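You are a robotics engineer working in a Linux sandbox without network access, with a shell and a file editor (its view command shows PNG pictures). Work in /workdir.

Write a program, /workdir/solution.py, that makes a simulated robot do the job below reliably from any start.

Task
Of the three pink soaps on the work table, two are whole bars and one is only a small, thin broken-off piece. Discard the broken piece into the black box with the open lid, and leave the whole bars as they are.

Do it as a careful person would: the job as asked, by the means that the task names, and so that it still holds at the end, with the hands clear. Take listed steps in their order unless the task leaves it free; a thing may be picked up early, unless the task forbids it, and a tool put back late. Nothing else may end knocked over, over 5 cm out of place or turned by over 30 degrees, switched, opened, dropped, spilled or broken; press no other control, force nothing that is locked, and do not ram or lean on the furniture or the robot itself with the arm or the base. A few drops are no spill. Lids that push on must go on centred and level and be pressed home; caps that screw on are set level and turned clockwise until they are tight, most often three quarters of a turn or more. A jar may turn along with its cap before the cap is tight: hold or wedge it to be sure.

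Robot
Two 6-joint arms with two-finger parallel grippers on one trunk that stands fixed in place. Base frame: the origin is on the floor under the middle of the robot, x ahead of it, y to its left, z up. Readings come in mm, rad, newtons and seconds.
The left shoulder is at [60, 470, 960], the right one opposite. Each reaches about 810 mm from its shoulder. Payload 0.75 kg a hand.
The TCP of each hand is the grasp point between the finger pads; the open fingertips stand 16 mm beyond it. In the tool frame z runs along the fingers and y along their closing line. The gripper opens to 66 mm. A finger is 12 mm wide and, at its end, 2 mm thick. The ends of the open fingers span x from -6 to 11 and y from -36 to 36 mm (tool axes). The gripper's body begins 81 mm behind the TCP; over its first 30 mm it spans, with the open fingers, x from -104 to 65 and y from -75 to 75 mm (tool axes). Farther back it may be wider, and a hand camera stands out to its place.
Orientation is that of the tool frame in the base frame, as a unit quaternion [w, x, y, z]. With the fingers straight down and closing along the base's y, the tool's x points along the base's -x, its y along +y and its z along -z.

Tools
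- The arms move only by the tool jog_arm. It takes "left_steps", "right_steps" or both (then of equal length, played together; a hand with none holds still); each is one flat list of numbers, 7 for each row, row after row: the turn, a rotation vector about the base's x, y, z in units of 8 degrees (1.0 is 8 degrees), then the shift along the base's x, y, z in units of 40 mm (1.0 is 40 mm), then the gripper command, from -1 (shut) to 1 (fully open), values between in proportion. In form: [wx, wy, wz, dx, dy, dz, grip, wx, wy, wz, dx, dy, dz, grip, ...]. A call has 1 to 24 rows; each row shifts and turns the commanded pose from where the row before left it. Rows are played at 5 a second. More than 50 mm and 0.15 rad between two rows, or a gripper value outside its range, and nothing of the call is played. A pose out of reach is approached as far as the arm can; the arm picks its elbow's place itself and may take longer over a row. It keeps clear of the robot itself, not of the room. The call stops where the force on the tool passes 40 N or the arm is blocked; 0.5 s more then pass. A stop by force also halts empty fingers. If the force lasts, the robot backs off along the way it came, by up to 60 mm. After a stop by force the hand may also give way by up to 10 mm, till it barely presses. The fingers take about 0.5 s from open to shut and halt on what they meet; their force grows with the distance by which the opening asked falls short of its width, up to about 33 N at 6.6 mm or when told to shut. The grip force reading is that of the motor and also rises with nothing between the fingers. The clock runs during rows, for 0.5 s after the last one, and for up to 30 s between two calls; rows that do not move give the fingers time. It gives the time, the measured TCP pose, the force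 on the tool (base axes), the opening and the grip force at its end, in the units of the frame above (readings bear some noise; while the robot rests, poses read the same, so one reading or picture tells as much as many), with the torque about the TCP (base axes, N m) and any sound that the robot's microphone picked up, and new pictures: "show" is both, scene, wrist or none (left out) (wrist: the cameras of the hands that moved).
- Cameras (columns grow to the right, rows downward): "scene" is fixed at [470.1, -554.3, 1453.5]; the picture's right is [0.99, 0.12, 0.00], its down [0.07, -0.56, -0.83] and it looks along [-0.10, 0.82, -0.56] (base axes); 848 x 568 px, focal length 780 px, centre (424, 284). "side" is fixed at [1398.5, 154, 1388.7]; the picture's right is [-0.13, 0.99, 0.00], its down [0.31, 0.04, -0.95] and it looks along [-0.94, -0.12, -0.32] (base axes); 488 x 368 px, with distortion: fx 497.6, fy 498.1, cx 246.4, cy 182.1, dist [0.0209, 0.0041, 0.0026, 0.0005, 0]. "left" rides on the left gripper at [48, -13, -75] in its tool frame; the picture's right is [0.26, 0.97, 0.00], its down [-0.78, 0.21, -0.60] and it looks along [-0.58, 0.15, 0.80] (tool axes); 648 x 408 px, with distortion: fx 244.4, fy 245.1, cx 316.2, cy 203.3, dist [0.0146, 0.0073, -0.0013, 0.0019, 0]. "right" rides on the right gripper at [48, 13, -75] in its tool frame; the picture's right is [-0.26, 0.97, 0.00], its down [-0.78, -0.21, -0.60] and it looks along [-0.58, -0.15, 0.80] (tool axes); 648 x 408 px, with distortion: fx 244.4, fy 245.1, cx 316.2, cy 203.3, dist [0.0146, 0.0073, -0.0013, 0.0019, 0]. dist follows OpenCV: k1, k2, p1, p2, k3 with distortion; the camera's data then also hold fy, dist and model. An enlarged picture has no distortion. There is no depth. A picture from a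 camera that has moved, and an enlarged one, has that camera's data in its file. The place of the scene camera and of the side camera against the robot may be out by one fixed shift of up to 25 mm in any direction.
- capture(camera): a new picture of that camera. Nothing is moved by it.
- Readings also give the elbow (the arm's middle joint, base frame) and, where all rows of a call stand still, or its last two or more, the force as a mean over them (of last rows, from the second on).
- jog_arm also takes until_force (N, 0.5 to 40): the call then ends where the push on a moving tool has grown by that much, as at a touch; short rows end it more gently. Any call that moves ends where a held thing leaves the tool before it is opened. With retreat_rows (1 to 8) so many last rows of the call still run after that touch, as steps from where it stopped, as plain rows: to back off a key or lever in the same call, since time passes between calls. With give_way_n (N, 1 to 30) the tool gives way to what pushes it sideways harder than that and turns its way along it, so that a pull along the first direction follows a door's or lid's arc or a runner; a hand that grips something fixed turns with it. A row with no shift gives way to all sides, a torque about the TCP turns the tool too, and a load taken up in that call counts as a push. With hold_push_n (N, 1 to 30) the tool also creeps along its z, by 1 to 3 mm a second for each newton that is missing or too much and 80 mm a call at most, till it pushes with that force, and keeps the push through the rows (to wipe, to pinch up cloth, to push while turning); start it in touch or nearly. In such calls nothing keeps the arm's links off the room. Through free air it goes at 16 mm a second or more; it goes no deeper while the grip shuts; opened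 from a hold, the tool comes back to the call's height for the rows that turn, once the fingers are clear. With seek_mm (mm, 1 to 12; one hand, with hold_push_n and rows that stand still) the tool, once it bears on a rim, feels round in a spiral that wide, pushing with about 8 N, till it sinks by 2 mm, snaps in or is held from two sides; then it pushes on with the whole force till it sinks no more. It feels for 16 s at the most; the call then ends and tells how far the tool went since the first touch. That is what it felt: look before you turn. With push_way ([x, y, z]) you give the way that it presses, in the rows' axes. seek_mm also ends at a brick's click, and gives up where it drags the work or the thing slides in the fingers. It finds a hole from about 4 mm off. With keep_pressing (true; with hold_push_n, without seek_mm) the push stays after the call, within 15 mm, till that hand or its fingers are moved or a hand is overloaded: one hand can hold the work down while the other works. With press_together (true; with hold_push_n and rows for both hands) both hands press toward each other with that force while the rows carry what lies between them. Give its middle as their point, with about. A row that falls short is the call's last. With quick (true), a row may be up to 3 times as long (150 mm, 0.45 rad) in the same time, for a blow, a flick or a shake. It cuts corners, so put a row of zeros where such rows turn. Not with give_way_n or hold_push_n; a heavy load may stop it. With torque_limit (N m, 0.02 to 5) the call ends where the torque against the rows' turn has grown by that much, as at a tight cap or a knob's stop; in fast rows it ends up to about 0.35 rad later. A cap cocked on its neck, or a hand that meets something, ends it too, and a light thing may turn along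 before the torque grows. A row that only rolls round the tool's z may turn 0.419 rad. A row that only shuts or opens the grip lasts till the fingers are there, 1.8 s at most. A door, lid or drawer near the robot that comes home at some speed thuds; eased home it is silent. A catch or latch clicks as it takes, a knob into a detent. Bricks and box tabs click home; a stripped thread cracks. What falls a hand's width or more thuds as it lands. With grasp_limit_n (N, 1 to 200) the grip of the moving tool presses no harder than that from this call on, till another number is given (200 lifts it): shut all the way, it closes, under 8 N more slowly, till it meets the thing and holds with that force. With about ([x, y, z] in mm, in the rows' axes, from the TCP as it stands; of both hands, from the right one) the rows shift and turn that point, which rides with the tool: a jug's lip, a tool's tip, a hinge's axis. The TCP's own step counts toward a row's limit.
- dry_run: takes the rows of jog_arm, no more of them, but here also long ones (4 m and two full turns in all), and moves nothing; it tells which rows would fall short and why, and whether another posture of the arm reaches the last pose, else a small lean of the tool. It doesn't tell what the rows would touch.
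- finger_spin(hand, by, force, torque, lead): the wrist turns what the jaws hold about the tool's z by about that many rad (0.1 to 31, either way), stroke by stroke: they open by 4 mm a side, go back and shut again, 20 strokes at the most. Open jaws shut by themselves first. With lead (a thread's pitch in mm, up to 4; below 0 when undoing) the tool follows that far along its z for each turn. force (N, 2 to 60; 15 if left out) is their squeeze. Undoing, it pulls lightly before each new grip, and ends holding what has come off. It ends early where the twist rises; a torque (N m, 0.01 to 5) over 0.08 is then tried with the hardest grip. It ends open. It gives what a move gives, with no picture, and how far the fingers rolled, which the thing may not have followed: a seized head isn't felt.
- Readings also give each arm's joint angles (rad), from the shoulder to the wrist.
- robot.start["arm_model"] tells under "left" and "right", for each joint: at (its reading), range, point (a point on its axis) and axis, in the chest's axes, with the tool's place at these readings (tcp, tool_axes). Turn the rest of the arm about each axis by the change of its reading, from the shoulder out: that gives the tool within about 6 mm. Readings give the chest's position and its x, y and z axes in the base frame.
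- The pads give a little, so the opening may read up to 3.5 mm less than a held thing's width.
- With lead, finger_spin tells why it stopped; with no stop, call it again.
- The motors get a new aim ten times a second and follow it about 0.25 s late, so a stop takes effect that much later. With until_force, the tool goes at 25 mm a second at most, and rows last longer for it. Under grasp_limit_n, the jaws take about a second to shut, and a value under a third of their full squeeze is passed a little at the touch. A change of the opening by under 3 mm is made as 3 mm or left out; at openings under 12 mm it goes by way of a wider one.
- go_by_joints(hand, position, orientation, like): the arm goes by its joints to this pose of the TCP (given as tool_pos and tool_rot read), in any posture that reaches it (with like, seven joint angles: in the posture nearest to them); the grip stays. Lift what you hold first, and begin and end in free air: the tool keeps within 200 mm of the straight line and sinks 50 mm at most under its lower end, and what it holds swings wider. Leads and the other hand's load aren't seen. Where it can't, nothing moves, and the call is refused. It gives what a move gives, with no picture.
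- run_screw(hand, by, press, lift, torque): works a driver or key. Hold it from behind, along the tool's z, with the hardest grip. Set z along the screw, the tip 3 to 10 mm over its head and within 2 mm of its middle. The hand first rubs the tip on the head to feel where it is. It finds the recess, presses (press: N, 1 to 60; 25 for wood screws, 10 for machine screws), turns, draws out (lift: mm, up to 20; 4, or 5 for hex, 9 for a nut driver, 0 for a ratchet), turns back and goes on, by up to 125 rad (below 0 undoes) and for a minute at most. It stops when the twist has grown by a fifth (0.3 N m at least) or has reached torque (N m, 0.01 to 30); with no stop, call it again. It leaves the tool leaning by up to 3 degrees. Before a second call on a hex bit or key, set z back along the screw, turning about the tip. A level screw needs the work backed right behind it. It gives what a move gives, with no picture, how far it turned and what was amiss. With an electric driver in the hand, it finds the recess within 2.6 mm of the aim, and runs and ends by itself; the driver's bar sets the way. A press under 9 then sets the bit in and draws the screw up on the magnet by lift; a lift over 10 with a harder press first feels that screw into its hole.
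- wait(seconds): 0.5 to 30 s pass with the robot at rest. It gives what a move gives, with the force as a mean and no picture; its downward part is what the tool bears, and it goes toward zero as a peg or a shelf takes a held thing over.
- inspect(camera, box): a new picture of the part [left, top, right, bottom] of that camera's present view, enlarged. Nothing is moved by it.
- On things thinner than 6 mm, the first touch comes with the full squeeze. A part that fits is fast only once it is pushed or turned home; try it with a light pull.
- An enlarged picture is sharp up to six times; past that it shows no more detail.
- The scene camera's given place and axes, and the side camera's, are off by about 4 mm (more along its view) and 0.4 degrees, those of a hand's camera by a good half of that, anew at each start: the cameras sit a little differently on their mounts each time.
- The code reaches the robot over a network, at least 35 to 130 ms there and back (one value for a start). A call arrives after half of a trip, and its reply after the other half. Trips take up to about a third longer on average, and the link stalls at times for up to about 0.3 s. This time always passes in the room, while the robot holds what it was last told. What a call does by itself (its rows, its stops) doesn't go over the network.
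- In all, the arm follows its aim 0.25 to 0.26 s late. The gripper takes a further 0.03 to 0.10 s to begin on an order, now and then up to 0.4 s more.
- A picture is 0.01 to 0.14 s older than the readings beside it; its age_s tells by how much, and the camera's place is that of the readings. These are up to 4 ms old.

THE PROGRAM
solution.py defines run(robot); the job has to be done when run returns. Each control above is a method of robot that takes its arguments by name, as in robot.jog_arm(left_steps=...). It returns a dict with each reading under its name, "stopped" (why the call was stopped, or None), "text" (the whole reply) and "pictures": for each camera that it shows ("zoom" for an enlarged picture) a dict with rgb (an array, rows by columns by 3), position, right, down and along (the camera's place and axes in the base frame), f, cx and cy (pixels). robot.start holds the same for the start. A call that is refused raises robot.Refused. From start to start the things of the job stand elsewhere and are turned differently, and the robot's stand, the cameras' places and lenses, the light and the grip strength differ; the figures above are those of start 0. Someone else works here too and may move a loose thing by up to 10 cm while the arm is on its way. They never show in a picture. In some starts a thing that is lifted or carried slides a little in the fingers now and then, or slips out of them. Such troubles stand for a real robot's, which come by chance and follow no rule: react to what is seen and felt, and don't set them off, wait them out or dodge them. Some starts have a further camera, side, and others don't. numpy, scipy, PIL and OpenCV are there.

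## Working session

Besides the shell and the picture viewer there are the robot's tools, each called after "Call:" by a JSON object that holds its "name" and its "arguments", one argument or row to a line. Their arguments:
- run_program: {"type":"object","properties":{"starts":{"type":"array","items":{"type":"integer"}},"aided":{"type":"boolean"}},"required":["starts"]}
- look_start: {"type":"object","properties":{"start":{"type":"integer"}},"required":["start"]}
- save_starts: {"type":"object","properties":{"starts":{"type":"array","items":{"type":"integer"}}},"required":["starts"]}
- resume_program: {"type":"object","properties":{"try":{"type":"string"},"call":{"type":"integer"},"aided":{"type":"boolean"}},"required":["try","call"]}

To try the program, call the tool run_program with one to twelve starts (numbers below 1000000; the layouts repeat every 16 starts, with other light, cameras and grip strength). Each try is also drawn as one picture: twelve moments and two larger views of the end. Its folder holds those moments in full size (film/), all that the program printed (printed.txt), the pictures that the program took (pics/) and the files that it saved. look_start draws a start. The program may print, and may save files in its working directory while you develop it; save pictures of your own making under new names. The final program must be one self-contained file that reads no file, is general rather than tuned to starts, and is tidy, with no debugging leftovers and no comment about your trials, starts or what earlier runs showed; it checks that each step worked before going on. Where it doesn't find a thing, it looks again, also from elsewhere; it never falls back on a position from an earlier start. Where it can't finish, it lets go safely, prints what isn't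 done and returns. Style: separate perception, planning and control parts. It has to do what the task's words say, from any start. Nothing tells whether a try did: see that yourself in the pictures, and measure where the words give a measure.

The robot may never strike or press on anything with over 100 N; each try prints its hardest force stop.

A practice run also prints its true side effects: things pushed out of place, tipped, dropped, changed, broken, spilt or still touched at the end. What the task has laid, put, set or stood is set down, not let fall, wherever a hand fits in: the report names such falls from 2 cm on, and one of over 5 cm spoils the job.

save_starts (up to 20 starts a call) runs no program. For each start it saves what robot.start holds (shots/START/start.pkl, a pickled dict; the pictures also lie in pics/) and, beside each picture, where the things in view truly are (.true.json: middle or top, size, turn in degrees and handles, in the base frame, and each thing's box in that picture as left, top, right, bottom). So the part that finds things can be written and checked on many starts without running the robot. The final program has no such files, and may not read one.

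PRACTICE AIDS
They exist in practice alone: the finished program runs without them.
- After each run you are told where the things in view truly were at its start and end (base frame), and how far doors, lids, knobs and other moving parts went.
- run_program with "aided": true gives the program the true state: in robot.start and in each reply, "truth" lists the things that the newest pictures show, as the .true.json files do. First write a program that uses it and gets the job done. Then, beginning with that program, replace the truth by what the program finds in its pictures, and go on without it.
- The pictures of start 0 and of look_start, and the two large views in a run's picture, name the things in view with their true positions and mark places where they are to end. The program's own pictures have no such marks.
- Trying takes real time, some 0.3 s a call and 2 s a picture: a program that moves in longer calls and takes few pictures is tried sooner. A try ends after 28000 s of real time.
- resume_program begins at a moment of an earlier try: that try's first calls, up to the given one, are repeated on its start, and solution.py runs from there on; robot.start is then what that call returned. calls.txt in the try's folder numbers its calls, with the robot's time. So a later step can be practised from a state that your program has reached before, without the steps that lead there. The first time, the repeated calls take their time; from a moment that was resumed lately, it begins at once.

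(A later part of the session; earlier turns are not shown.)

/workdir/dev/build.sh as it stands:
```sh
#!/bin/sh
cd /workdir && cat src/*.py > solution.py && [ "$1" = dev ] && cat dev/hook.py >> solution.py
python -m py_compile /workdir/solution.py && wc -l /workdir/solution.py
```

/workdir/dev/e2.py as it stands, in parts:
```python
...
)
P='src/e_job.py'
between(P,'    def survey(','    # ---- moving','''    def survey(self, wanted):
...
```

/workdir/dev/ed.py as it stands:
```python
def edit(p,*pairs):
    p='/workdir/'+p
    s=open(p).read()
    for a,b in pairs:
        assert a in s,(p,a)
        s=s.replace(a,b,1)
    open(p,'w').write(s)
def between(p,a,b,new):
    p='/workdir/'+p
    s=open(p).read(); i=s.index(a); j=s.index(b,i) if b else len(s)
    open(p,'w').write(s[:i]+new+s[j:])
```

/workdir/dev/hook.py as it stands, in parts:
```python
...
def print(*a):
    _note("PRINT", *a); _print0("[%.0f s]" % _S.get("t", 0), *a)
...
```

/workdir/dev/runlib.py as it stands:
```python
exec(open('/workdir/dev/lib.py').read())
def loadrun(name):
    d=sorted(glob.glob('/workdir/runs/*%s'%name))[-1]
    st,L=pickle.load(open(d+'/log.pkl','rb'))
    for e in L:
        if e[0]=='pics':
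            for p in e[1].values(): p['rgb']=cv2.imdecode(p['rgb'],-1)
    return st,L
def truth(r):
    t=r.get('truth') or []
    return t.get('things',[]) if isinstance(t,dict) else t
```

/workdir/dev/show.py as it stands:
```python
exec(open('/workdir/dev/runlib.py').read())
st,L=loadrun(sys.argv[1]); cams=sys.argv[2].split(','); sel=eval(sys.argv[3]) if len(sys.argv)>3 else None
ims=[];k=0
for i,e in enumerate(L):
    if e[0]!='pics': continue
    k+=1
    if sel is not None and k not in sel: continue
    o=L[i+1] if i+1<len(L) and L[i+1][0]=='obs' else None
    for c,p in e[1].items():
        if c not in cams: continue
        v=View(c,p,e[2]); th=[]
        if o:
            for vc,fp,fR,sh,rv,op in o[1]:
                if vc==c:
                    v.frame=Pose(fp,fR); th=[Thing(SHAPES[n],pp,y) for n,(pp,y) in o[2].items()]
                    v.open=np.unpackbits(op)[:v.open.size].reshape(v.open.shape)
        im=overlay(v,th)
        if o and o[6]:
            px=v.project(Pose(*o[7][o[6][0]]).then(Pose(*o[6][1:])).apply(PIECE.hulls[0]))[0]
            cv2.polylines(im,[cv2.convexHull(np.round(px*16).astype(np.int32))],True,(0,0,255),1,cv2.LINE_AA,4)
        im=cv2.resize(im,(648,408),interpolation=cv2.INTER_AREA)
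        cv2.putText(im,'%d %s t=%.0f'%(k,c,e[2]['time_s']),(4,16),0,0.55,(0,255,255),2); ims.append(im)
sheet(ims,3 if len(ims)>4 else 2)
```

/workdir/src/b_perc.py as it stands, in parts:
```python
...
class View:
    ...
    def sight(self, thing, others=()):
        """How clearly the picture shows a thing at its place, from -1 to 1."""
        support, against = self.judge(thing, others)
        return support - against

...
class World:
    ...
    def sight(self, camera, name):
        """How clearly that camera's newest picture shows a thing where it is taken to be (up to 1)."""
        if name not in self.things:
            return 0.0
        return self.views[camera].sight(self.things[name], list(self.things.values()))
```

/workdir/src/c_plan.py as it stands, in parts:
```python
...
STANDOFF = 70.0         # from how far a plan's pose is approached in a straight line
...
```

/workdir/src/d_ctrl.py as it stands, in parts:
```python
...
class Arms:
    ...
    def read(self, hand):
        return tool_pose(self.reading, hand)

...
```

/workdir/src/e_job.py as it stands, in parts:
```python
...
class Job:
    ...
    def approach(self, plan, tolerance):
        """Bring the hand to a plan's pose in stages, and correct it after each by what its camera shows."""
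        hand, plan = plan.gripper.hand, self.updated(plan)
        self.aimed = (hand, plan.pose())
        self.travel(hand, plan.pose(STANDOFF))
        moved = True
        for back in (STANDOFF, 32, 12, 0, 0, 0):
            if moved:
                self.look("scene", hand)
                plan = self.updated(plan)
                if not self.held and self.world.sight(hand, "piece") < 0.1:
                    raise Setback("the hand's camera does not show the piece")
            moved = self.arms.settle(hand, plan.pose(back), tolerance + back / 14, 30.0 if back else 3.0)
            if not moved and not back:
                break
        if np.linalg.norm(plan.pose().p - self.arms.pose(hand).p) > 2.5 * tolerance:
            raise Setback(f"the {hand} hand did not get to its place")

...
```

Call:
{"name": "run_program", "arguments": {
  "starts": [8,11,16,17,18,19,20,21],
  "aided": true
}}

```text
start 8: the program ran to its end; ended at 128 s after 72 calls; force stops 0; side effects: none; picture: runs/011_start8/film.png
truly, at the start (base frame, mm): soap end middle [410.0, 110.0, 847.0], turned -2.0 degrees; cotton pad box middle [586.0, 51.0, 891.0], turned -42.0 degrees; soap bar middle [450.0, 230.0, 858.0], turned 90.0 degrees; soap bar middle [450.0, -20.0, 858.0], turned 160.0 degrees; cotton pad box lid middle [601.0, 68.0, 984.0], turned to 80.0 degrees (shut 0.0, open 80.0); sewing machine stitch length dial middle [620.0, 335.0, 950.0], turned to 0.0 degrees (shut 0.0, open 120.0); sewing machine crank middle [680.0, 267.0, 1040.0], turned to -0.0 degrees (shut 0.0, open 360.0)
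truly, at the end (base frame, mm): soap end middle [579.0, 69.0, 851.0], turned 141.0 degrees; cotton pad box middle [586.0, 52.0, 891.0], turned -43.0 degrees; soap bar middle [450.0, 230.0, 858.0], turned 90.0 degrees; sewing machine stitch length dial middle [620.0, 335.0, 950.0], turned to 0.0 degrees (shut 0.0, open 120.0); linen napkin middle [569.0, -379.0, 852.0], its own corners [[709.0, -508.0, 853.0], [699.0, -248.0, 853.0], [436.0, -254.0, 853.0], [446.0, -514.0, 853.0]], 100% lying open; sewing machine crank middle [680.0, 267.0, 1040.0], turned to -0.0 degrees (shut 0.0, open 360.0); cotton pad box lid middle [602.0, 68.0, 984.0], turned to 80.0 degrees (shut 0.0, open 80.0)
truly, parts that move: cotton pad box lid turns from 0 (shut) to 80 (open) degrees: 80 at the start, 80 to 80 on the way, 80 at the end; sewing machine stitch length dial turns from 0 (shut) to 120 (open) degrees: 0 at the start, 0 to 0 on the way, 0 at the end; sewing machine crank turns from 0 (shut) to 360 (open) degrees: -0 at the start, -0 to -0 on the way, -0 at the end; work table notions top drawer slides from 0 (shut) to 350 (open) mm: 0 at the start, 0 to 0 on the way, 0 at the end
[32 s] Setback: the piece is no longer where it was.
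[127 s] Done: the broken piece lies in the box, and the hands are clear.

start 11: the program ran to its end; ended at 90 s after 53 calls; force stops 0; side effects: none; picture: runs/011_start11/film.png
truly, at the start (base frame, mm): soap end middle [485.0, 11.0, 847.0], turned -97.0 degrees; cotton pad box middle [561.0, -155.0, 891.0], turned -56.0 degrees; soap bar middle [400.0, -120.0, 858.0], turned 160.0 degrees; soap bar middle [400.0, 130.0, 858.0], turned 90.0 degrees; cotton pad box lid middle [580.0, -142.0, 984.0], turned to 80.0 degrees (shut 0.0, open 80.0); sewing machine crank middle [630.0, 167.0, 1040.0], turned to -0.0 degrees (shut 0.0, open 360.0); sewing machine stitch length dial middle [570.0, 235.0, 950.0], turned to 0.0 degrees (shut 0.0, open 120.0)
truly, at the end (base frame, mm): soap end middle [553.0, -169.0, 867.0], turned 89.0 degrees; cotton pad box middle [561.0, -155.0, 891.0], turned -56.0 degrees; soap bar middle [400.0, 130.0, 858.0], turned 90.0 degrees; sewing machine stitch length dial middle [570.0, 235.0, 950.0], turned to 0.0 degrees (shut 0.0, open 120.0); soap bar middle [400.0, -120.0, 858.0], turned 160.0 degrees; cotton pad box lid middle [580.0, -142.0, 984.0], turned to 80.0 degrees (shut 0.0, open 80.0); thread spool middle [370.0, 570.0, 865.0], turned 90.0 degrees; sewing machine crank middle [630.0, 167.0, 1040.0], turned to -0.0 degrees (shut 0.0, open 360.0); presser foot middle [634.0, 486.0, 1060.0], slid to 0.0 (shut 0.0, open 25.0); linen napkin middle [519.0, -479.0, 852.0], its own corners [[659.0, -608.0, 853.0], [649.0, -348.0, 853.0], [386.0, -354.0, 853.0], [396.0, -614.0, 853.0]], 100% lying open; thread spool middle [370.0, 625.0, 865.0], turned 90.0 degrees; needle bar middle [612.0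, 486.0, 955.0], slid to 0.0 (shut 0.0, open 22.0)
truly, parts that move: cotton pad box lid turns from 0 (shut) to 80 (open) degrees: 80 at the start, 80 to 80 on the way, 80 at the end; sewing machine crank turns from 0 (shut) to 360 (open) degrees: -0 at the start, -0 to -0 on the way, -0 at the end; sewing machine stitch length dial turns from 0 (shut) to 120 (open) degrees: 0 at the start, 0 to 0 on the way, 0 at the end; presser foot slides from 0 (shut) to 25 (open) mm: 0 at the start, 0 to 0 on the way, 0 at the end; needle bar slides from 0 (shut) to 22 (open) mm: 0 at the start, 0 to 0 on the way, 0 at the end; work table notions top drawer slides from 0 (shut) to 350 (open) mm: 0 at the start, 0 to 0 on the way, 0 at the end
[89 s] Done: the broken piece lies in the box, and the hands are clear.

start 16: the program ran to its end; ended at 135 s after 81 calls; force stops 0; side effects: none; picture: runs/011_start16/film.png
truly, at the start (base frame, mm): soap end middle [385.0, 154.0, 847.0], turned -123.0 degrees; cotton pad box middle [570.0, -34.0, 891.0], turned 24.0 degrees; soap bar middle [400.0, -20.0, 858.0], turned 160.0 degrees; cotton pad box lid middle [561.0, -13.0, 984.0], turned to 80.0 degrees (shut 0.0, open 80.0); soap bar middle [400.0, 230.0, 858.0], turned 90.0 degrees; sewing machine crank middle [630.0, 267.0, 1040.0], turned to -0.0 degrees (shut 0.0, open 360.0); sewing machine stitch length dial middle [570.0, 335.0, 950.0], turned to 0.0 degrees (shut 0.0, open 120.0)
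truly, at the end (base frame, mm): soap end middle [563.0, -28.0, 851.0], turned 1.0 degrees; cotton pad box middle [571.0, -33.0, 891.0], turned 24.0 degrees; soap bar middle [400.0, 230.0, 858.0], turned 90.0 degrees; sewing machine stitch length dial middle [570.0, 335.0, 950.0], turned to 0.0 degrees (shut 0.0, open 120.0); sewing machine crank middle [630.0, 267.0, 1040.0], turned to -0.0 degrees (shut 0.0, open 360.0); linen napkin middle [519.0, -379.0, 852.0], its own corners [[659.0, -508.0, 853.0], [649.0, -248.0, 853.0], [386.0, -254.0, 853.0], [396.0, -514.0, 853.0]], 100% lying open; soap bar middle [400.0, -20.0, 858.0], turned 160.0 degrees
truly, parts that move: cotton pad box lid turns from 0 (shut) to 80 (open) degrees: 80 at the start, 80 to 80 on the way, 80 at the end; sewing machine crank turns from 0 (shut) to 360 (open) degrees: -0 at the start, -0 to -0 on the way, -0 at the end; sewing machine stitch length dial turns from 0 (shut) to 120 (open) degrees: 0 at the start, 0 to 0 on the way, 0 at the end; work table notions top drawer slides from 0 (shut) to 350 (open) mm: 0 at the start, 0 to 0 on the way, 0 at the end
[37 s] Setback: the hand's camera does not show the piece.
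[135 s] Done: the broken piece lies in the box, and the hands are clear.

start 17: the program ran to its end; ended at 95 s after 53 calls; force stops 0; side effects: none; picture: runs/011_start17/film.png
truly, at the start (base frame, mm): soap end middle [504.0, 0.0, 847.0], turned 19.0 degrees; cotton pad box middle [523.0, -99.0, 891.0], turned 23.0 degrees; cotton pad box lid middle [514.0, -78.0, 984.0], turned to 80.0 degrees (shut 0.0, open 80.0); soap bar middle [400.0, -70.0, 858.0], turned 160.0 degrees; soap bar middle [400.0, 180.0, 858.0], turned 90.0 degrees; sewing machine crank middle [630.0, 218.0, 1040.0], turned to -0.0 degrees (shut 0.0, open 360.0); sewing machine stitch length dial middle [570.0, 285.0, 950.0], turned to 0.0 degrees (shut 0.0, open 120.0)
truly, at the end (base frame, mm): cotton pad box middle [523.0, -98.0, 891.0], turned 23.0 degrees; soap bar middle [400.0, 180.0, 858.0], turned 90.0 degrees; sewing machine stitch length dial middle [570.0, 285.0, 950.0], turned to 0.0 degrees (shut 0.0, open 120.0); cotton pad box lid middle [514.0, -77.0, 984.0], turned to 80.0 degrees (shut 0.0, open 80.0); sewing machine crank middle [630.0, 218.0, 1040.0], turned to -0.0 degrees (shut 0.0, open 360.0); soap bar middle [400.0, -70.0, 858.0], turned 160.0 degrees; linen napkin middle [519.0, -428.0, 852.0], its own corners [[659.0, -558.0, 853.0], [649.0, -297.0, 853.0], [386.0, -304.0, 853.0], [396.0, -564.0, 853.0]], 100% lying open; thread spool middle [370.0, 620.0, 865.0], turned 90.0 degrees; presser foot middle [633.0, 536.0, 1060.0], slid to 0.0 (shut 0.0, open 25.0); needle bar middle [612.0, 536.0, 955.0], slid to 0.0 (shut 0.0, open 22.0)
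truly, parts that move: cotton pad box lid turns from 0 (shut) to 80 (open) degrees: 80 at the start, 80 to 80 on the way, 80 at the end; sewing machine crank turns from 0 (shut) to 360 (open) degrees: -0 at the start, -0 to -0 on the way, -0 at the end; sewing machine stitch length dial turns from 0 (shut) to 120 (open) degrees: 0 at the start, 0 to 0 on the way, 0 at the end; presser foot slides from 0 (shut) to 25 (open) mm: 0 at the start, 0 to 0 on the way, 0 at the end; work table notions top drawer slides from 0 (shut) to 350 (open) mm: 0 at the start, 0 to 0 on the way, 0 at the end; needle bar slides from 0 (shut) to 22 (open) mm: 0 at the start, 0 to 0 on the way, 0 at the end
[95 s] Done: the broken piece lies in the box, and the hands are clear.

start 18: the program ran to its end; ended at 92 s after 57 calls; force stops 0; side effects: none; picture: runs/011_start18/film.png
truly, at the start (base frame, mm): soap end middle [438.0, 92.0, 847.0], turned 127.0 degrees; cotton pad box middle [571.0, 100.0, 891.0], turned -118.0 degrees; soap bar middle [450.0, 180.0, 858.0], turned 90.0 degrees; cotton pad box lid middle [591.0, 89.0, 984.0], turned to 80.0 degrees (shut 0.0, open 80.0); sewing machine stitch length dial middle [620.0, 285.0, 950.0], turned to 0.0 degrees (shut 0.0, open 120.0); sewing machine crank middle [680.0, 217.0, 1040.0], turned to -0.0 degrees (shut 0.0, open 360.0); linen napkin middle [569.0, -429.0, 852.0], its own corners [[709.0, -558.0, 853.0], [699.0, -298.0, 853.0], [436.0, -304.0, 853.0], [446.0, -564.0, 853.0]], 100% lying open; soap bar middle [450.0, -70.0, 858.0], turned 160.0 degrees
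truly, at the end (base frame, mm): cotton pad box middle [572.0, 100.0, 891.0], turned -118.0 degrees; soap bar middle [450.0, 180.0, 858.0], turned 90.0 degrees; sewing machine stitch length dial middle [620.0, 285.0, 950.0], turned to 0.0 degrees (shut 0.0, open 120.0); soap bar middle [450.0, -70.0, 858.0], turned 160.0 degrees; cotton pad box lid middle [592.0, 89.0, 984.0], turned to 80.0 degrees (shut 0.0, open 80.0); linen napkin middle [569.0, -429.0, 852.0], its own corners [[709.0, -558.0, 853.0], [699.0, -298.0, 853.0], [436.0, -304.0, 853.0], [446.0, -564.0, 853.0]], 100% lying open; sewing machine crank middle [680.0, 217.0, 1040.0], turned to -0.0 degrees (shut 0.0, open 360.0); thread spool middle [420.0, 620.0, 865.0], turned 90.0 degrees
truly, parts that move: cotton pad box lid turns from 0 (shut) to 80 (open) degrees: 80 at the start, 80 to 80 on the way, 80 at the end; sewing machine stitch length dial turns from 0 (shut) to 120 (open) degrees: 0 at the start, 0 to 0 on the way, 0 at the end; sewing machine crank turns from 0 (shut) to 360 (open) degrees: -0 at the start, -0 to -0 on the way, -0 at the end; work table notions top drawer slides from 0 (shut) to 350 (open) mm: 0 at the start, 0 to 0 on the way, 0 at the end; needle bar slides from 0 (shut) to 22 (open) mm: 0 at the start, 0 to 0 on the way, 0 at the end; presser foot slides from 0 (shut) to 25 (open) mm: 0 at the start, 0 to 0 on the way, 0 at the end
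[92 s] Done: the broken piece lies in the box, and the hands are clear.

start 19: the program ran to its end; ended at 90 s after 61 calls; force stops 0; side effects: none; picture: runs/011_start19/film.png
truly, at the start (base frame, mm): soap end middle [408.0, 116.0, 847.0], turned 47.0 degrees; cotton pad box middle [618.0, 159.0, 891.0], turned 15.0 degrees; soap bar middle [450.0, 230.0, 858.0], turned 90.0 degrees; soap bar middle [450.0, -20.0, 858.0], turned 160.0 degrees; cotton pad box lid middle [612.0, 181.0, 984.0], turned to 80.0 degrees (shut 0.0, open 80.0); sewing machine stitch length dial middle [620.0, 335.0, 950.0], turned to 0.0 degrees (shut 0.0, open 120.0); sewing machine crank middle [680.0, 267.0, 1040.0], turned to -0.0 degrees (shut 0.0, open 360.0)
truly, at the end (base frame, mm): soap end middle [625.0, 166.0, 851.0], turned 157.0 degrees; cotton pad box middle [617.0, 159.0, 891.0], turned 15.0 degrees; soap bar middle [450.0, 230.0, 858.0], turned 90.0 degrees; cotton pad box lid middle [611.0, 182.0, 984.0], turned to 80.0 degrees (shut 0.0, open 80.0); sewing machine stitch length dial middle [620.0, 335.0, 950.0], turned to 0.0 degrees (shut 0.0, open 120.0); sewing machine crank middle [680.0, 267.0, 1040.0], turned to -0.0 degrees (shut 0.0, open 360.0); linen napkin middle [569.0, -379.0, 852.0], its own corners [[709.0, -508.0, 853.0], [699.0, -248.0, 853.0], [436.0, -254.0, 853.0], [446.0, -514.0, 853.0]], 100% lying open; soap bar middle [450.0, -20.0, 858.0], turned 160.0 degrees
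truly, parts that move: cotton pad box lid turns from 0 (shut) to 80 (open) degrees: 80 at the start, 80 to 80 on the way, 80 at the end; sewing machine stitch length dial turns from 0 (shut) to 120 (open) degrees: 0 at the start, 0 to 0 on the way, 0 at the end; sewing machine crank turns from 0 (shut) to 360 (open) degrees: -0 at the start, -0 to -0 on the way, -0 at the end; work table notions top drawer slides from 0 (shut) to 350 (open) mm: 0 at the start, 0 to 0 on the way, 0 at the end; presser foot slides from 0 (shut) to 25 (open) mm: 0 at the start, 0 to 0 on the way, 0 at the end; needle bar slides from 0 (shut) to 22 (open) mm: 0 at the start, 0 to 0 on the way, 0 at the end
[90 s] Done: the broken piece lies in the box, and the hands are clear.

start 20: the program ran to its end; ended at 104 s after 62 calls; force stops 0; side effects: none; picture: runs/011_start20/film.png
truly, at the start (base frame, mm): soap end middle [559.0, 101.0, 847.0], turned 55.0 degrees; cotton pad box middle [605.0, -91.0, 891.0], turned -74.0 degrees; soap bar middle [450.0, -70.0, 858.0], turned 160.0 degrees; soap bar middle [450.0, 180.0, 858.0], turned 90.0 degrees; cotton pad box lid middle [627.0, -85.0, 984.0], turned to 80.0 degrees (shut 0.0, open 80.0); sewing machine stitch length dial middle [620.0, 285.0, 950.0], turned to 0.0 degrees (shut 0.0, open 120.0); sewing machine crank middle [680.0, 217.0, 1040.0], turned to -0.0 degrees (shut 0.0, open 360.0)
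truly, at the end (base frame, mm): soap end middle [592.0, -99.0, 860.0], turned 122.0 degrees; cotton pad box middle [605.0, -91.0, 891.0], turned -74.0 degrees; soap bar middle [450.0, 180.0, 858.0], turned 90.0 degrees; sewing machine stitch length dial middle [620.0, 285.0, 950.0], turned to 0.0 degrees (shut 0.0, open 120.0); soap bar middle [450.0, -70.0, 858.0], turned 160.0 degrees; sewing machine crank middle [680.0, 217.0, 1040.0], turned to -0.0 degrees (shut 0.0, open 360.0); linen napkin middle [569.0, -429.0, 852.0], its own corners [[709.0, -558.0, 853.0], [699.0, -298.0, 853.0], [436.0, -304.0, 853.0], [446.0, -564.0, 853.0]], 100% lying open
truly, parts that move: cotton pad box lid turns from 0 (shut) to 80 (open) degrees: 80 at the start, 80 to 80 on the way, 80 at the end; sewing machine stitch length dial turns from 0 (shut) to 120 (open) degrees: 0 at the start, 0 to 0 on the way, 0 at the end; sewing machine crank turns from 0 (shut) to 360 (open) degrees: -0 at the start, -0 to -0 on the way, -0 at the end; work table notions top drawer slides from 0 (shut) to 350 (open) mm: 0 at the start, 0 to 0 on the way, 0 at the end; needle bar slides from 0 (shut) to 22 (open) mm: 0 at the start, 0 to 0 on the way, 0 at the end
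[104 s] Done: the broken piece lies in the box, and the hands are clear.

start 21: the program ran to its end; ended at 95 s after 57 calls; force stops 0; side effects: none; picture: runs/011_start21/film.png
truly, at the start (base frame, mm): soap end middle [366.0, 25.0, 847.0], turned 21.0 degrees; cotton pad box middle [562.0, -22.0, 891.0], turned 155.0 degrees; soap bar middle [400.0, -120.0, 858.0], turned 160.0 degrees; cotton pad box lid middle [552.0, -43.0, 984.0], turned to 80.0 degrees (shut 0.0, open 80.0); soap bar middle [400.0, 130.0, 858.0], turned 90.0 degrees; sewing machine stitch length dial middle [570.0, 235.0, 950.0], turned to 0.0 degrees (shut 0.0, open 120.0); sewing machine crank middle [630.0, 167.0, 1040.0], turned to -0.0 degrees (shut 0.0, open 360.0)
truly, at the end (base frame, mm): soap end middle [565.0, -32.0, 851.0], turned -155.0 degrees; cotton pad box middle [562.0, -22.0, 891.0], turned 155.0 degrees; soap bar middle [400.0, -120.0, 858.0], turned 160.0 degrees; soap bar middle [400.0, 130.0, 858.0], turned 90.0 degrees; sewing machine stitch length dial middle [570.0, 235.0, 950.0], turned to 0.0 degrees (shut 0.0, open 120.0); thread spool middle [370.0, 570.0, 865.0], turned 90.0 degrees; sewing machine crank middle [630.0, 167.0, 1040.0], turned to -0.0 degrees (shut 0.0, open 360.0); cotton pad box lid middle [552.0, -43.0, 984.0], turned to 80.0 degrees (shut 0.0, open 80.0); linen napkin middle [519.0, -479.0, 852.0], its own corners [[659.0, -608.0, 853.0], [649.0, -348.0, 853.0], [386.0, -354.0, 853.0], [396.0, -614.0, 853.0]], 100% lying open; presser foot middle [634.0, 486.0, 1060.0], slid to 0.0 (shut 0.0, open 25.0); needle bar middle [612.0, 486.0, 955.0], slid to 0.0 (shut 0.0, open 22.0); thread spool middle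 [370.0, 625.0, 865.0], turned 90.0 degrees
truly, parts that move: cotton pad box lid turns from 0 (shut) to 80 (open) degrees: 80 at the start, 80 to 80 on the way, 80 at the end; sewing machine stitch length dial turns from 0 (shut) to 120 (open) degrees: 0 at the start, 0 to 0 on the way, 0 at the end; sewing machine crank turns from 0 (shut) to 360 (open) degrees: -0 at the start, -0 to -0 on the way, -0 at the end; presser foot slides from 0 (shut) to 25 (open) mm: 0 at the start, 0 to 0 on the way, 0 at the end; needle bar slides from 0 (shut) to 22 (open) mm: 0 at the start, 0 to 0 on the way, 0 at the end; work table notions top drawer slides from 0 (shut) to 350 (open) mm: 0 at the start, 0 to 0 on the way, 0 at the end
[95 s] Done: the broken piece lies in the box, and the hands are clear.
```

```bash
cd /workdir && cat > dev/mv.py <<'E'
exec(open('/workdir/dev/runlib.py').read())
# when did things truly move
for name in sys.argv[1:]:
    st,L=loadrun(name); last={}; print('==',name); held=False
    def take(r,tag):
        for t in truth(r):
            if t['name'] not in('cotton pad box','soap bar','cotton pad box lid'): continue
            c=np.array(t['centre']); key=t['name']+(' a' if t['name']=='soap bar' and abs(abs(t['yaw'])-90)<30 else '')
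            if key in last and (np.linalg.norm(c-last[key][0])>0.5 or abs(t['yaw']-last[key][1])>0.5): print('   t=%.0f'%r['time_s'],tag,key,c-last[key][0],t['yaw']-last[key][1])
            last[key]=(c,t['yaw'])
    take(st,'')
    for i,e in enumerate(L):
        if e[0]=='pics': take(e[2],'held' if L[i+1][0]=='obs' and L[i+1][6] else 'free')
E
export OMP_NUM_THREADS=1 OPENBLAS_NUM_THREADS=1; python dev/mv.py 011_start8 011_start11 011_start16 011_start17 011_start18 011_start19 011_start20 011_start21; cut -c1-200 runs/011_start16/notes.txt | head -50; python dev/acc.py 011_start16 | head -8
```

```text
== 011_start8
   0.0 look 0 s - 1.2s new ['bar 1', 'bar 2', 'box', 'piece', 'machine'] gone [] pe:0.80 bx:0.56 me:0.20 wit sc doubt 
   0.0 look 0 s - 0.1s new [] gone [] pe:0.95 bx:0.21 me:0.00 wit sc doubt 
   0.0 look 0 l - 0.1s new [] gone [] pe:0.92 bx:0.31 me:0.04 wit lesc doubt 7.0 7.1
   0.0 look 0 r - 0.1s new [] gone [] pe:0.61 bx:0.56 me:0.00 wit lerisc doubt 5.4 5.8
   0.0 route 0.0s left True len 191 clr 40.00
   4.1 route 0.1s right True len 264 clr 40.00
   8.2 look 1 sslr T 6.1s new [] gone [] pe:0.80/0.95/0.89/0.00 bx:0.60/0.21/0.57/0.62 me:0.51/0.00/0.23/0.32 wit lerisc doubt 4.5 4.9 5.4 5.3
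   8.2 grasp 0.9s left cost 0.73 open 66 tilt 6 cam down rel [-0.  -0.2 18.3] str 0.78 clr 11.96
   8.2 grasp 0.3s right cost 2.54 open 66 tilt 44 cam down rel [-0.1  8.2 18.7] str 0.93 clr 15.41
   8.2 release 2.5s left cost 4.03 open 46 tilt 81 cam up rel [ -3.1  12.1 205.3] str 0.89 clr 14.87
   8.2 release 1.4s right cost 1.75 open 46 tilt 70 cam up rel [-18.4 -22.6 124.2] str 0.89 clr 12.39
   8.2 choose 5.0s right 4.29 direct
  20.9 set_opening 0.0s right 66.00 66.10
  20.9 route 0.0s right True len 523 clr 40.00
  26.3 look 2 sr - 0.2s new [] gone [] pe:0.80/0.57 bx:0.58/0.00 me:0.51/0.20 wit lerisc doubt 1.9 2.3
  27.9 settle 0.0s True miss [-0.4  0.   1.4  0.1  0.2 -0.3] F [ -7.5 -16.6   1.7]
  28.7 look 3 sr - 0.2s new [] gone [] pe:0.62/0.55 bx:0.57/0.00 me:0.50/0.19 wit lerisc doubt 1.5 2.0
  30.9 settle 0.0s True miss [-0.3 -1.9 -0.4 -0.5  0.4  0. ] F [ -9.6 -21.3   1.5]
  31.7 look 4 sr - 0.2s new [] gone [] pe:0.37/0.41 bx:0.56/0.00 me:0.49/0.11 wit lerisc doubt 1.1 1.8
  33.5 settle 0.0s True miss [ 1.9 -0.1 -0.5  0.1  0.  -0.1] F [-11.3 -22.8   1.6]
  34.3 look 5 sr - 0.2s new [] gone [] pe:0.20/0.27 bx:0.57/0.00 me:0.49/0.04 wit lerisc doubt 1.0 1.8
  35.9 settle 0.0s True miss [ 0.3 -0.4  1.4  0.2 -0.2 -0. ] F [-11.1 -24.3   1.9]
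  36.7 look 6 sr - 0.2s new [] gone [] pe:0.05/0.08 bx:0.57/0.00 me:0.49/0.05 wit lerisc doubt 0.9 1.8
  36.7 PRINT Setback: the hand's camera does not show the piece.
  40.5 set_opening 0.0s right 66.00 66.10
  40.5 route 0.0s right True len 516 clr 40.00
  45.9 look 7 sslr T 5.3s new [] gone [] pe:0.81/0.96/0.87/0.00 bx:0.55/0.21/0.58/0.64 me:0.50/0.00/0.25/0.35 wit lerisc doubt 3.9 4.4 4.9 4.8
  45.9 grasp 0.8s left cost 0.73 open 66 tilt 6 cam down rel [ 0.  -0.1 18.3] str 0.78 clr 11.89
  45.9 grasp 0.3s right cost 4.05 open 66 tilt 46 cam down rel [ 0.3  7.9 18.5] str 0.92 clr 12.35
  45.9 release 2.6s left cost 4.07 open 46 tilt 80 cam up rel [ -4.9   7.6 205.3] str 0.89 clr 14.57
  45.9 release 1.4s right cost 1.72 open 46 tilt 71 cam up rel [-17.6 -21.5 123.4] str 0.89 clr 11.81
  45.9 choose 5.0s left 4.80 direct
  57.7 set_opening 0.0s left 66.00 66.10
  57.7 route 0.0s left True len 302 clr 40.00
  62.7 look 8 sl - 0.2s new [] gone [] pe:0.68/0.86 bx:0.57/0.00 me:0.50/0.18 wit lerisc doubt 1.2 1.9
  64.3 settle 0.0s True miss [ 0.6  0.3 -0.4 -0.3  0.2 -0. ] F [-10.9  12.   -0.4]
  65.1 look 9 sl - 0.2s new [] gone [] pe:0.62/0.85 bx:0.56/0.00 me:0.49/0.25 wit lerisc doubt 1.1 1.7
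  68.4 settle 0.0s True miss [ 0.4 -0.9  1.   0.2 -0.2 -0. ] F [ 1.4 -2.7  4.5]
  69.2 look 10 sl - 0.2s new [] gone [] pe:0.25/0.83 bx:0.56/0.00 me:0.49/0.18 wit lerisc doubt 0.8 1.6
  70.9 settle 0.0s True miss [ 0.   0.5 -1.8  0.2 -0.1 -0.3] F [ 3.2 -4.2  5.9]
  71.7 look 11 sl - 0.1s new [] gone [] pe:0.03/0.75 bx:0.56/0.00 me:0.49/0.08 wit lerisc doubt 0.6 1.6
  73.3 settle 0.0s True miss [-0.5  0.4 -0.4 -0.2 -0.  -0.1] F [ 2.4 -4.3  5.3]
  74.1 look 12 sl - 0.2s new [] gone [] pe:0.01/0.60 bx:0.56/0.00 me:0.48/0.02 wit lerisc doubt 0.6 1.6
  74.1 settle 0.0s False miss [-0.2 -0.1 -0.4 -0.2 -0.1  0.2] F [ 2.8 -4.   6. ]
  75.8 set_opening 0.0s left 0.00 44.70
  78.8 look 13 sl - 0.1s new [] gone ['piece'] bx:0.56/0.00 me:0.49/0.23 wit lerisc doubt 2.0
  78.8 route 0.6s left True len 318 clr 40.00
  87.3 load [ 1.5  0.  11.6] -> [-0.2  1.5 12.7] turned [-1.   4.3 -0.5]
  87.3 look 14 sl - 0.1s new [] gone [] bx:0.52/0.35 me:0.35/0.00 wit lerisc doubt 4.0
  89.1 settle 0.0s True miss [-1.3 -0.1 -1.  -0.1  0.  -0.5] F [ 3.  -3.2  5.3]
== 011_start16
 0 t=  0 box/common [-0.2  2.5 -0. ] byaw -0.0 piece err [ 0.9 -0.   0.2] true [385. 154. 847.] 0
 0 t=  0 box/common [-0.8  4.3 -0. ] byaw 0.2 piece err [ 0.7 -0.5  0.3] true [385. 154. 847.] 0
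 0 t=  0 box/common [ 0.3  3.5 -0.1] byaw 0.2 piece err [ 0.9 -0.9  0.4] true [385. 154. 847.] 0
 0 t=  0 box/common [ 1.9  3.  -0.1] byaw 0.0 piece err [-0.  -1.6  0.5] true [385. 154. 847.] 0
 1 t=  8 box/common [ 2.8  3.2 -0.1] byaw 0.2 piece err [ 0.3 -1.3  0.7] true [385. 154. 847.] 0
 2 t= 26 box/common [ 2.6  2.8 -0.1] byaw 0.2 piece err [ 0.5 -1.2  0.5] true [385. 154. 847.] 0
 3 t= 29 box/common [ 2.4  2.6 -0.1] byaw 0.2 piece err [ 0.8 -0.9  0.5] true [385. 154. 847.] 0Traceback (most recent call last):
  File "/workdir/dev/mv.py", line 11, in <module>
    take(st,'')
    ~~~~^^^^^^^
  File "/workdir/dev/mv.py", line 10, in take
    last[key]=(c,t['yaw'])
                 ~^^^^^^^
KeyError: 'yaw'
```

```bash
cd /workdir && export OMP_NUM_THREADS=1 OPENBLAS_NUM_THREADS=1; sed -i "s/,'cotton pad box lid')/)/" dev/mv.py; python dev/mv.py 011_start8 011_start11 011_start16 011_start17 011_start18 011_start19 011_start20 011_start21; python dev/show.py 011_start16 right,left "[2,4,5,6,12,15]"
```

```text
== 011_start8
   t=102 free cotton pad box [0. 1. 0.] -1.0
== 011_start11
== 011_start16
   t=106 free cotton pad box [1. 1. 0.] 0.0
== 011_start17
   t=71 free cotton pad box [0. 1. 0.] 0.0
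== 011_start18
   t=71 free cotton pad box [1. 0. 0.] 0.0
== 011_start19
   t=74 free cotton pad box [-1.  0.  0.] 0.0
== 011_start20
== 011_start21
```

View /workdir/dev/v.png

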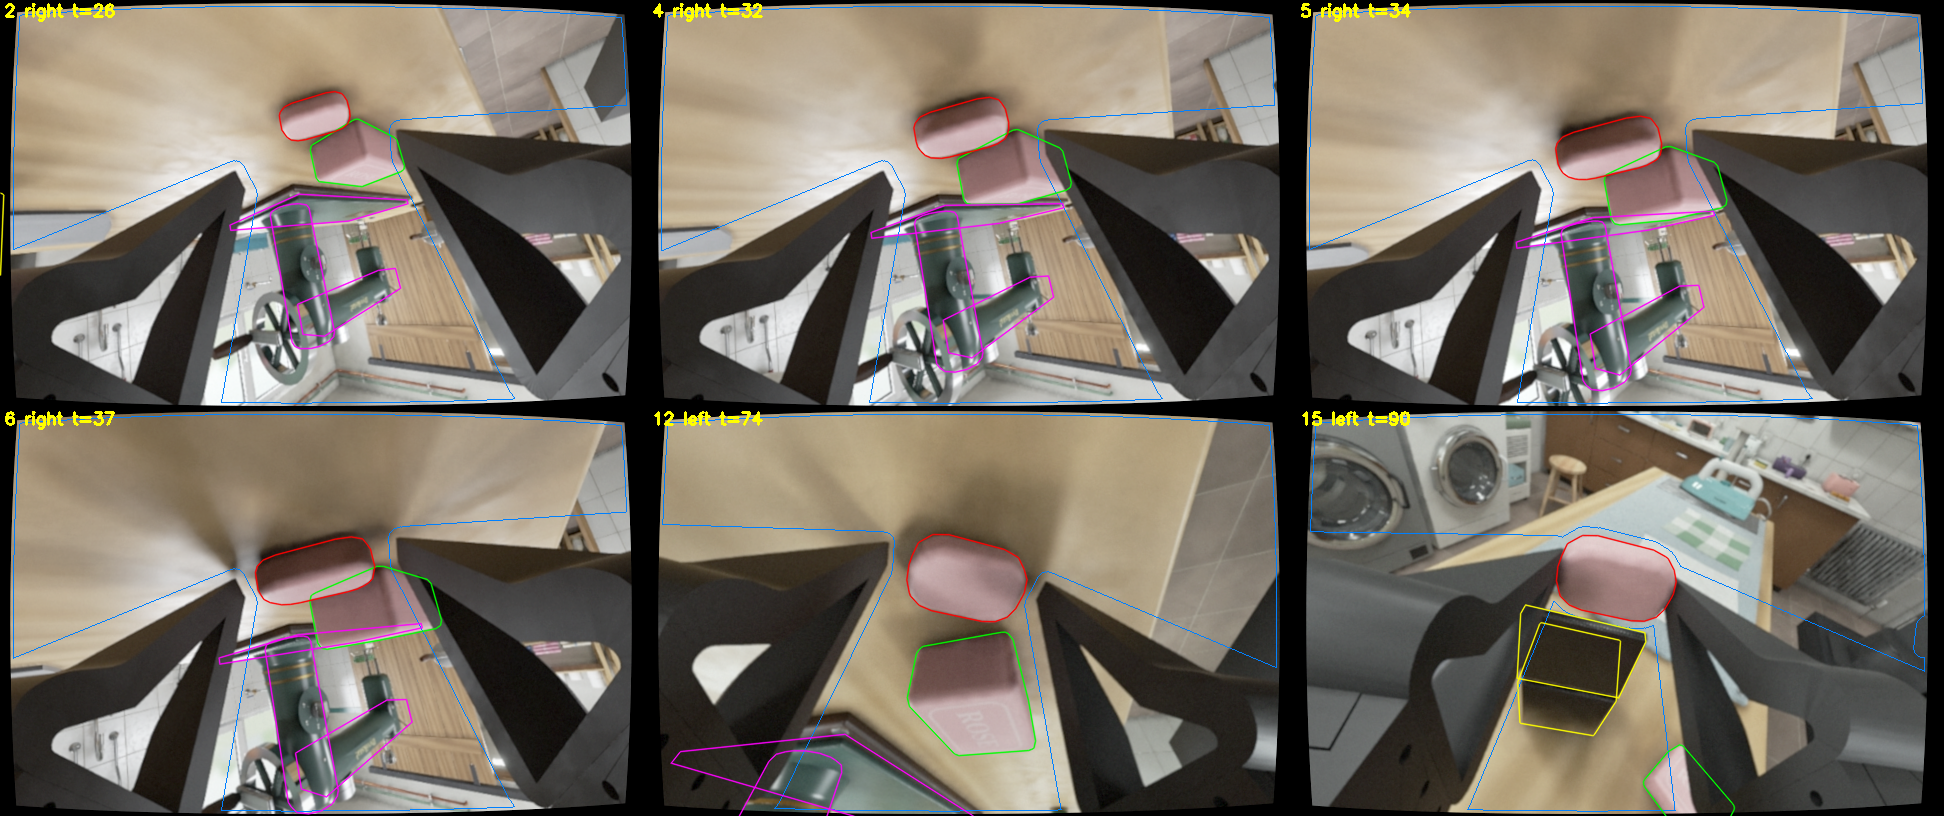

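```bash
cd /workdir && python - <<'E'
import sys; sys.path.insert(0,'/workdir/dev')
from ed import *
edit('src/e_job.py',
('if not self.held and self.world.sight(hand, "piece") < 0.1:','if back == STANDOFF and not self.held and self.world.sight(hand, "piece") < 0.1:'))
E
sh dev/build.sh dev
```

```text
1607 /workdir/solution.py
```

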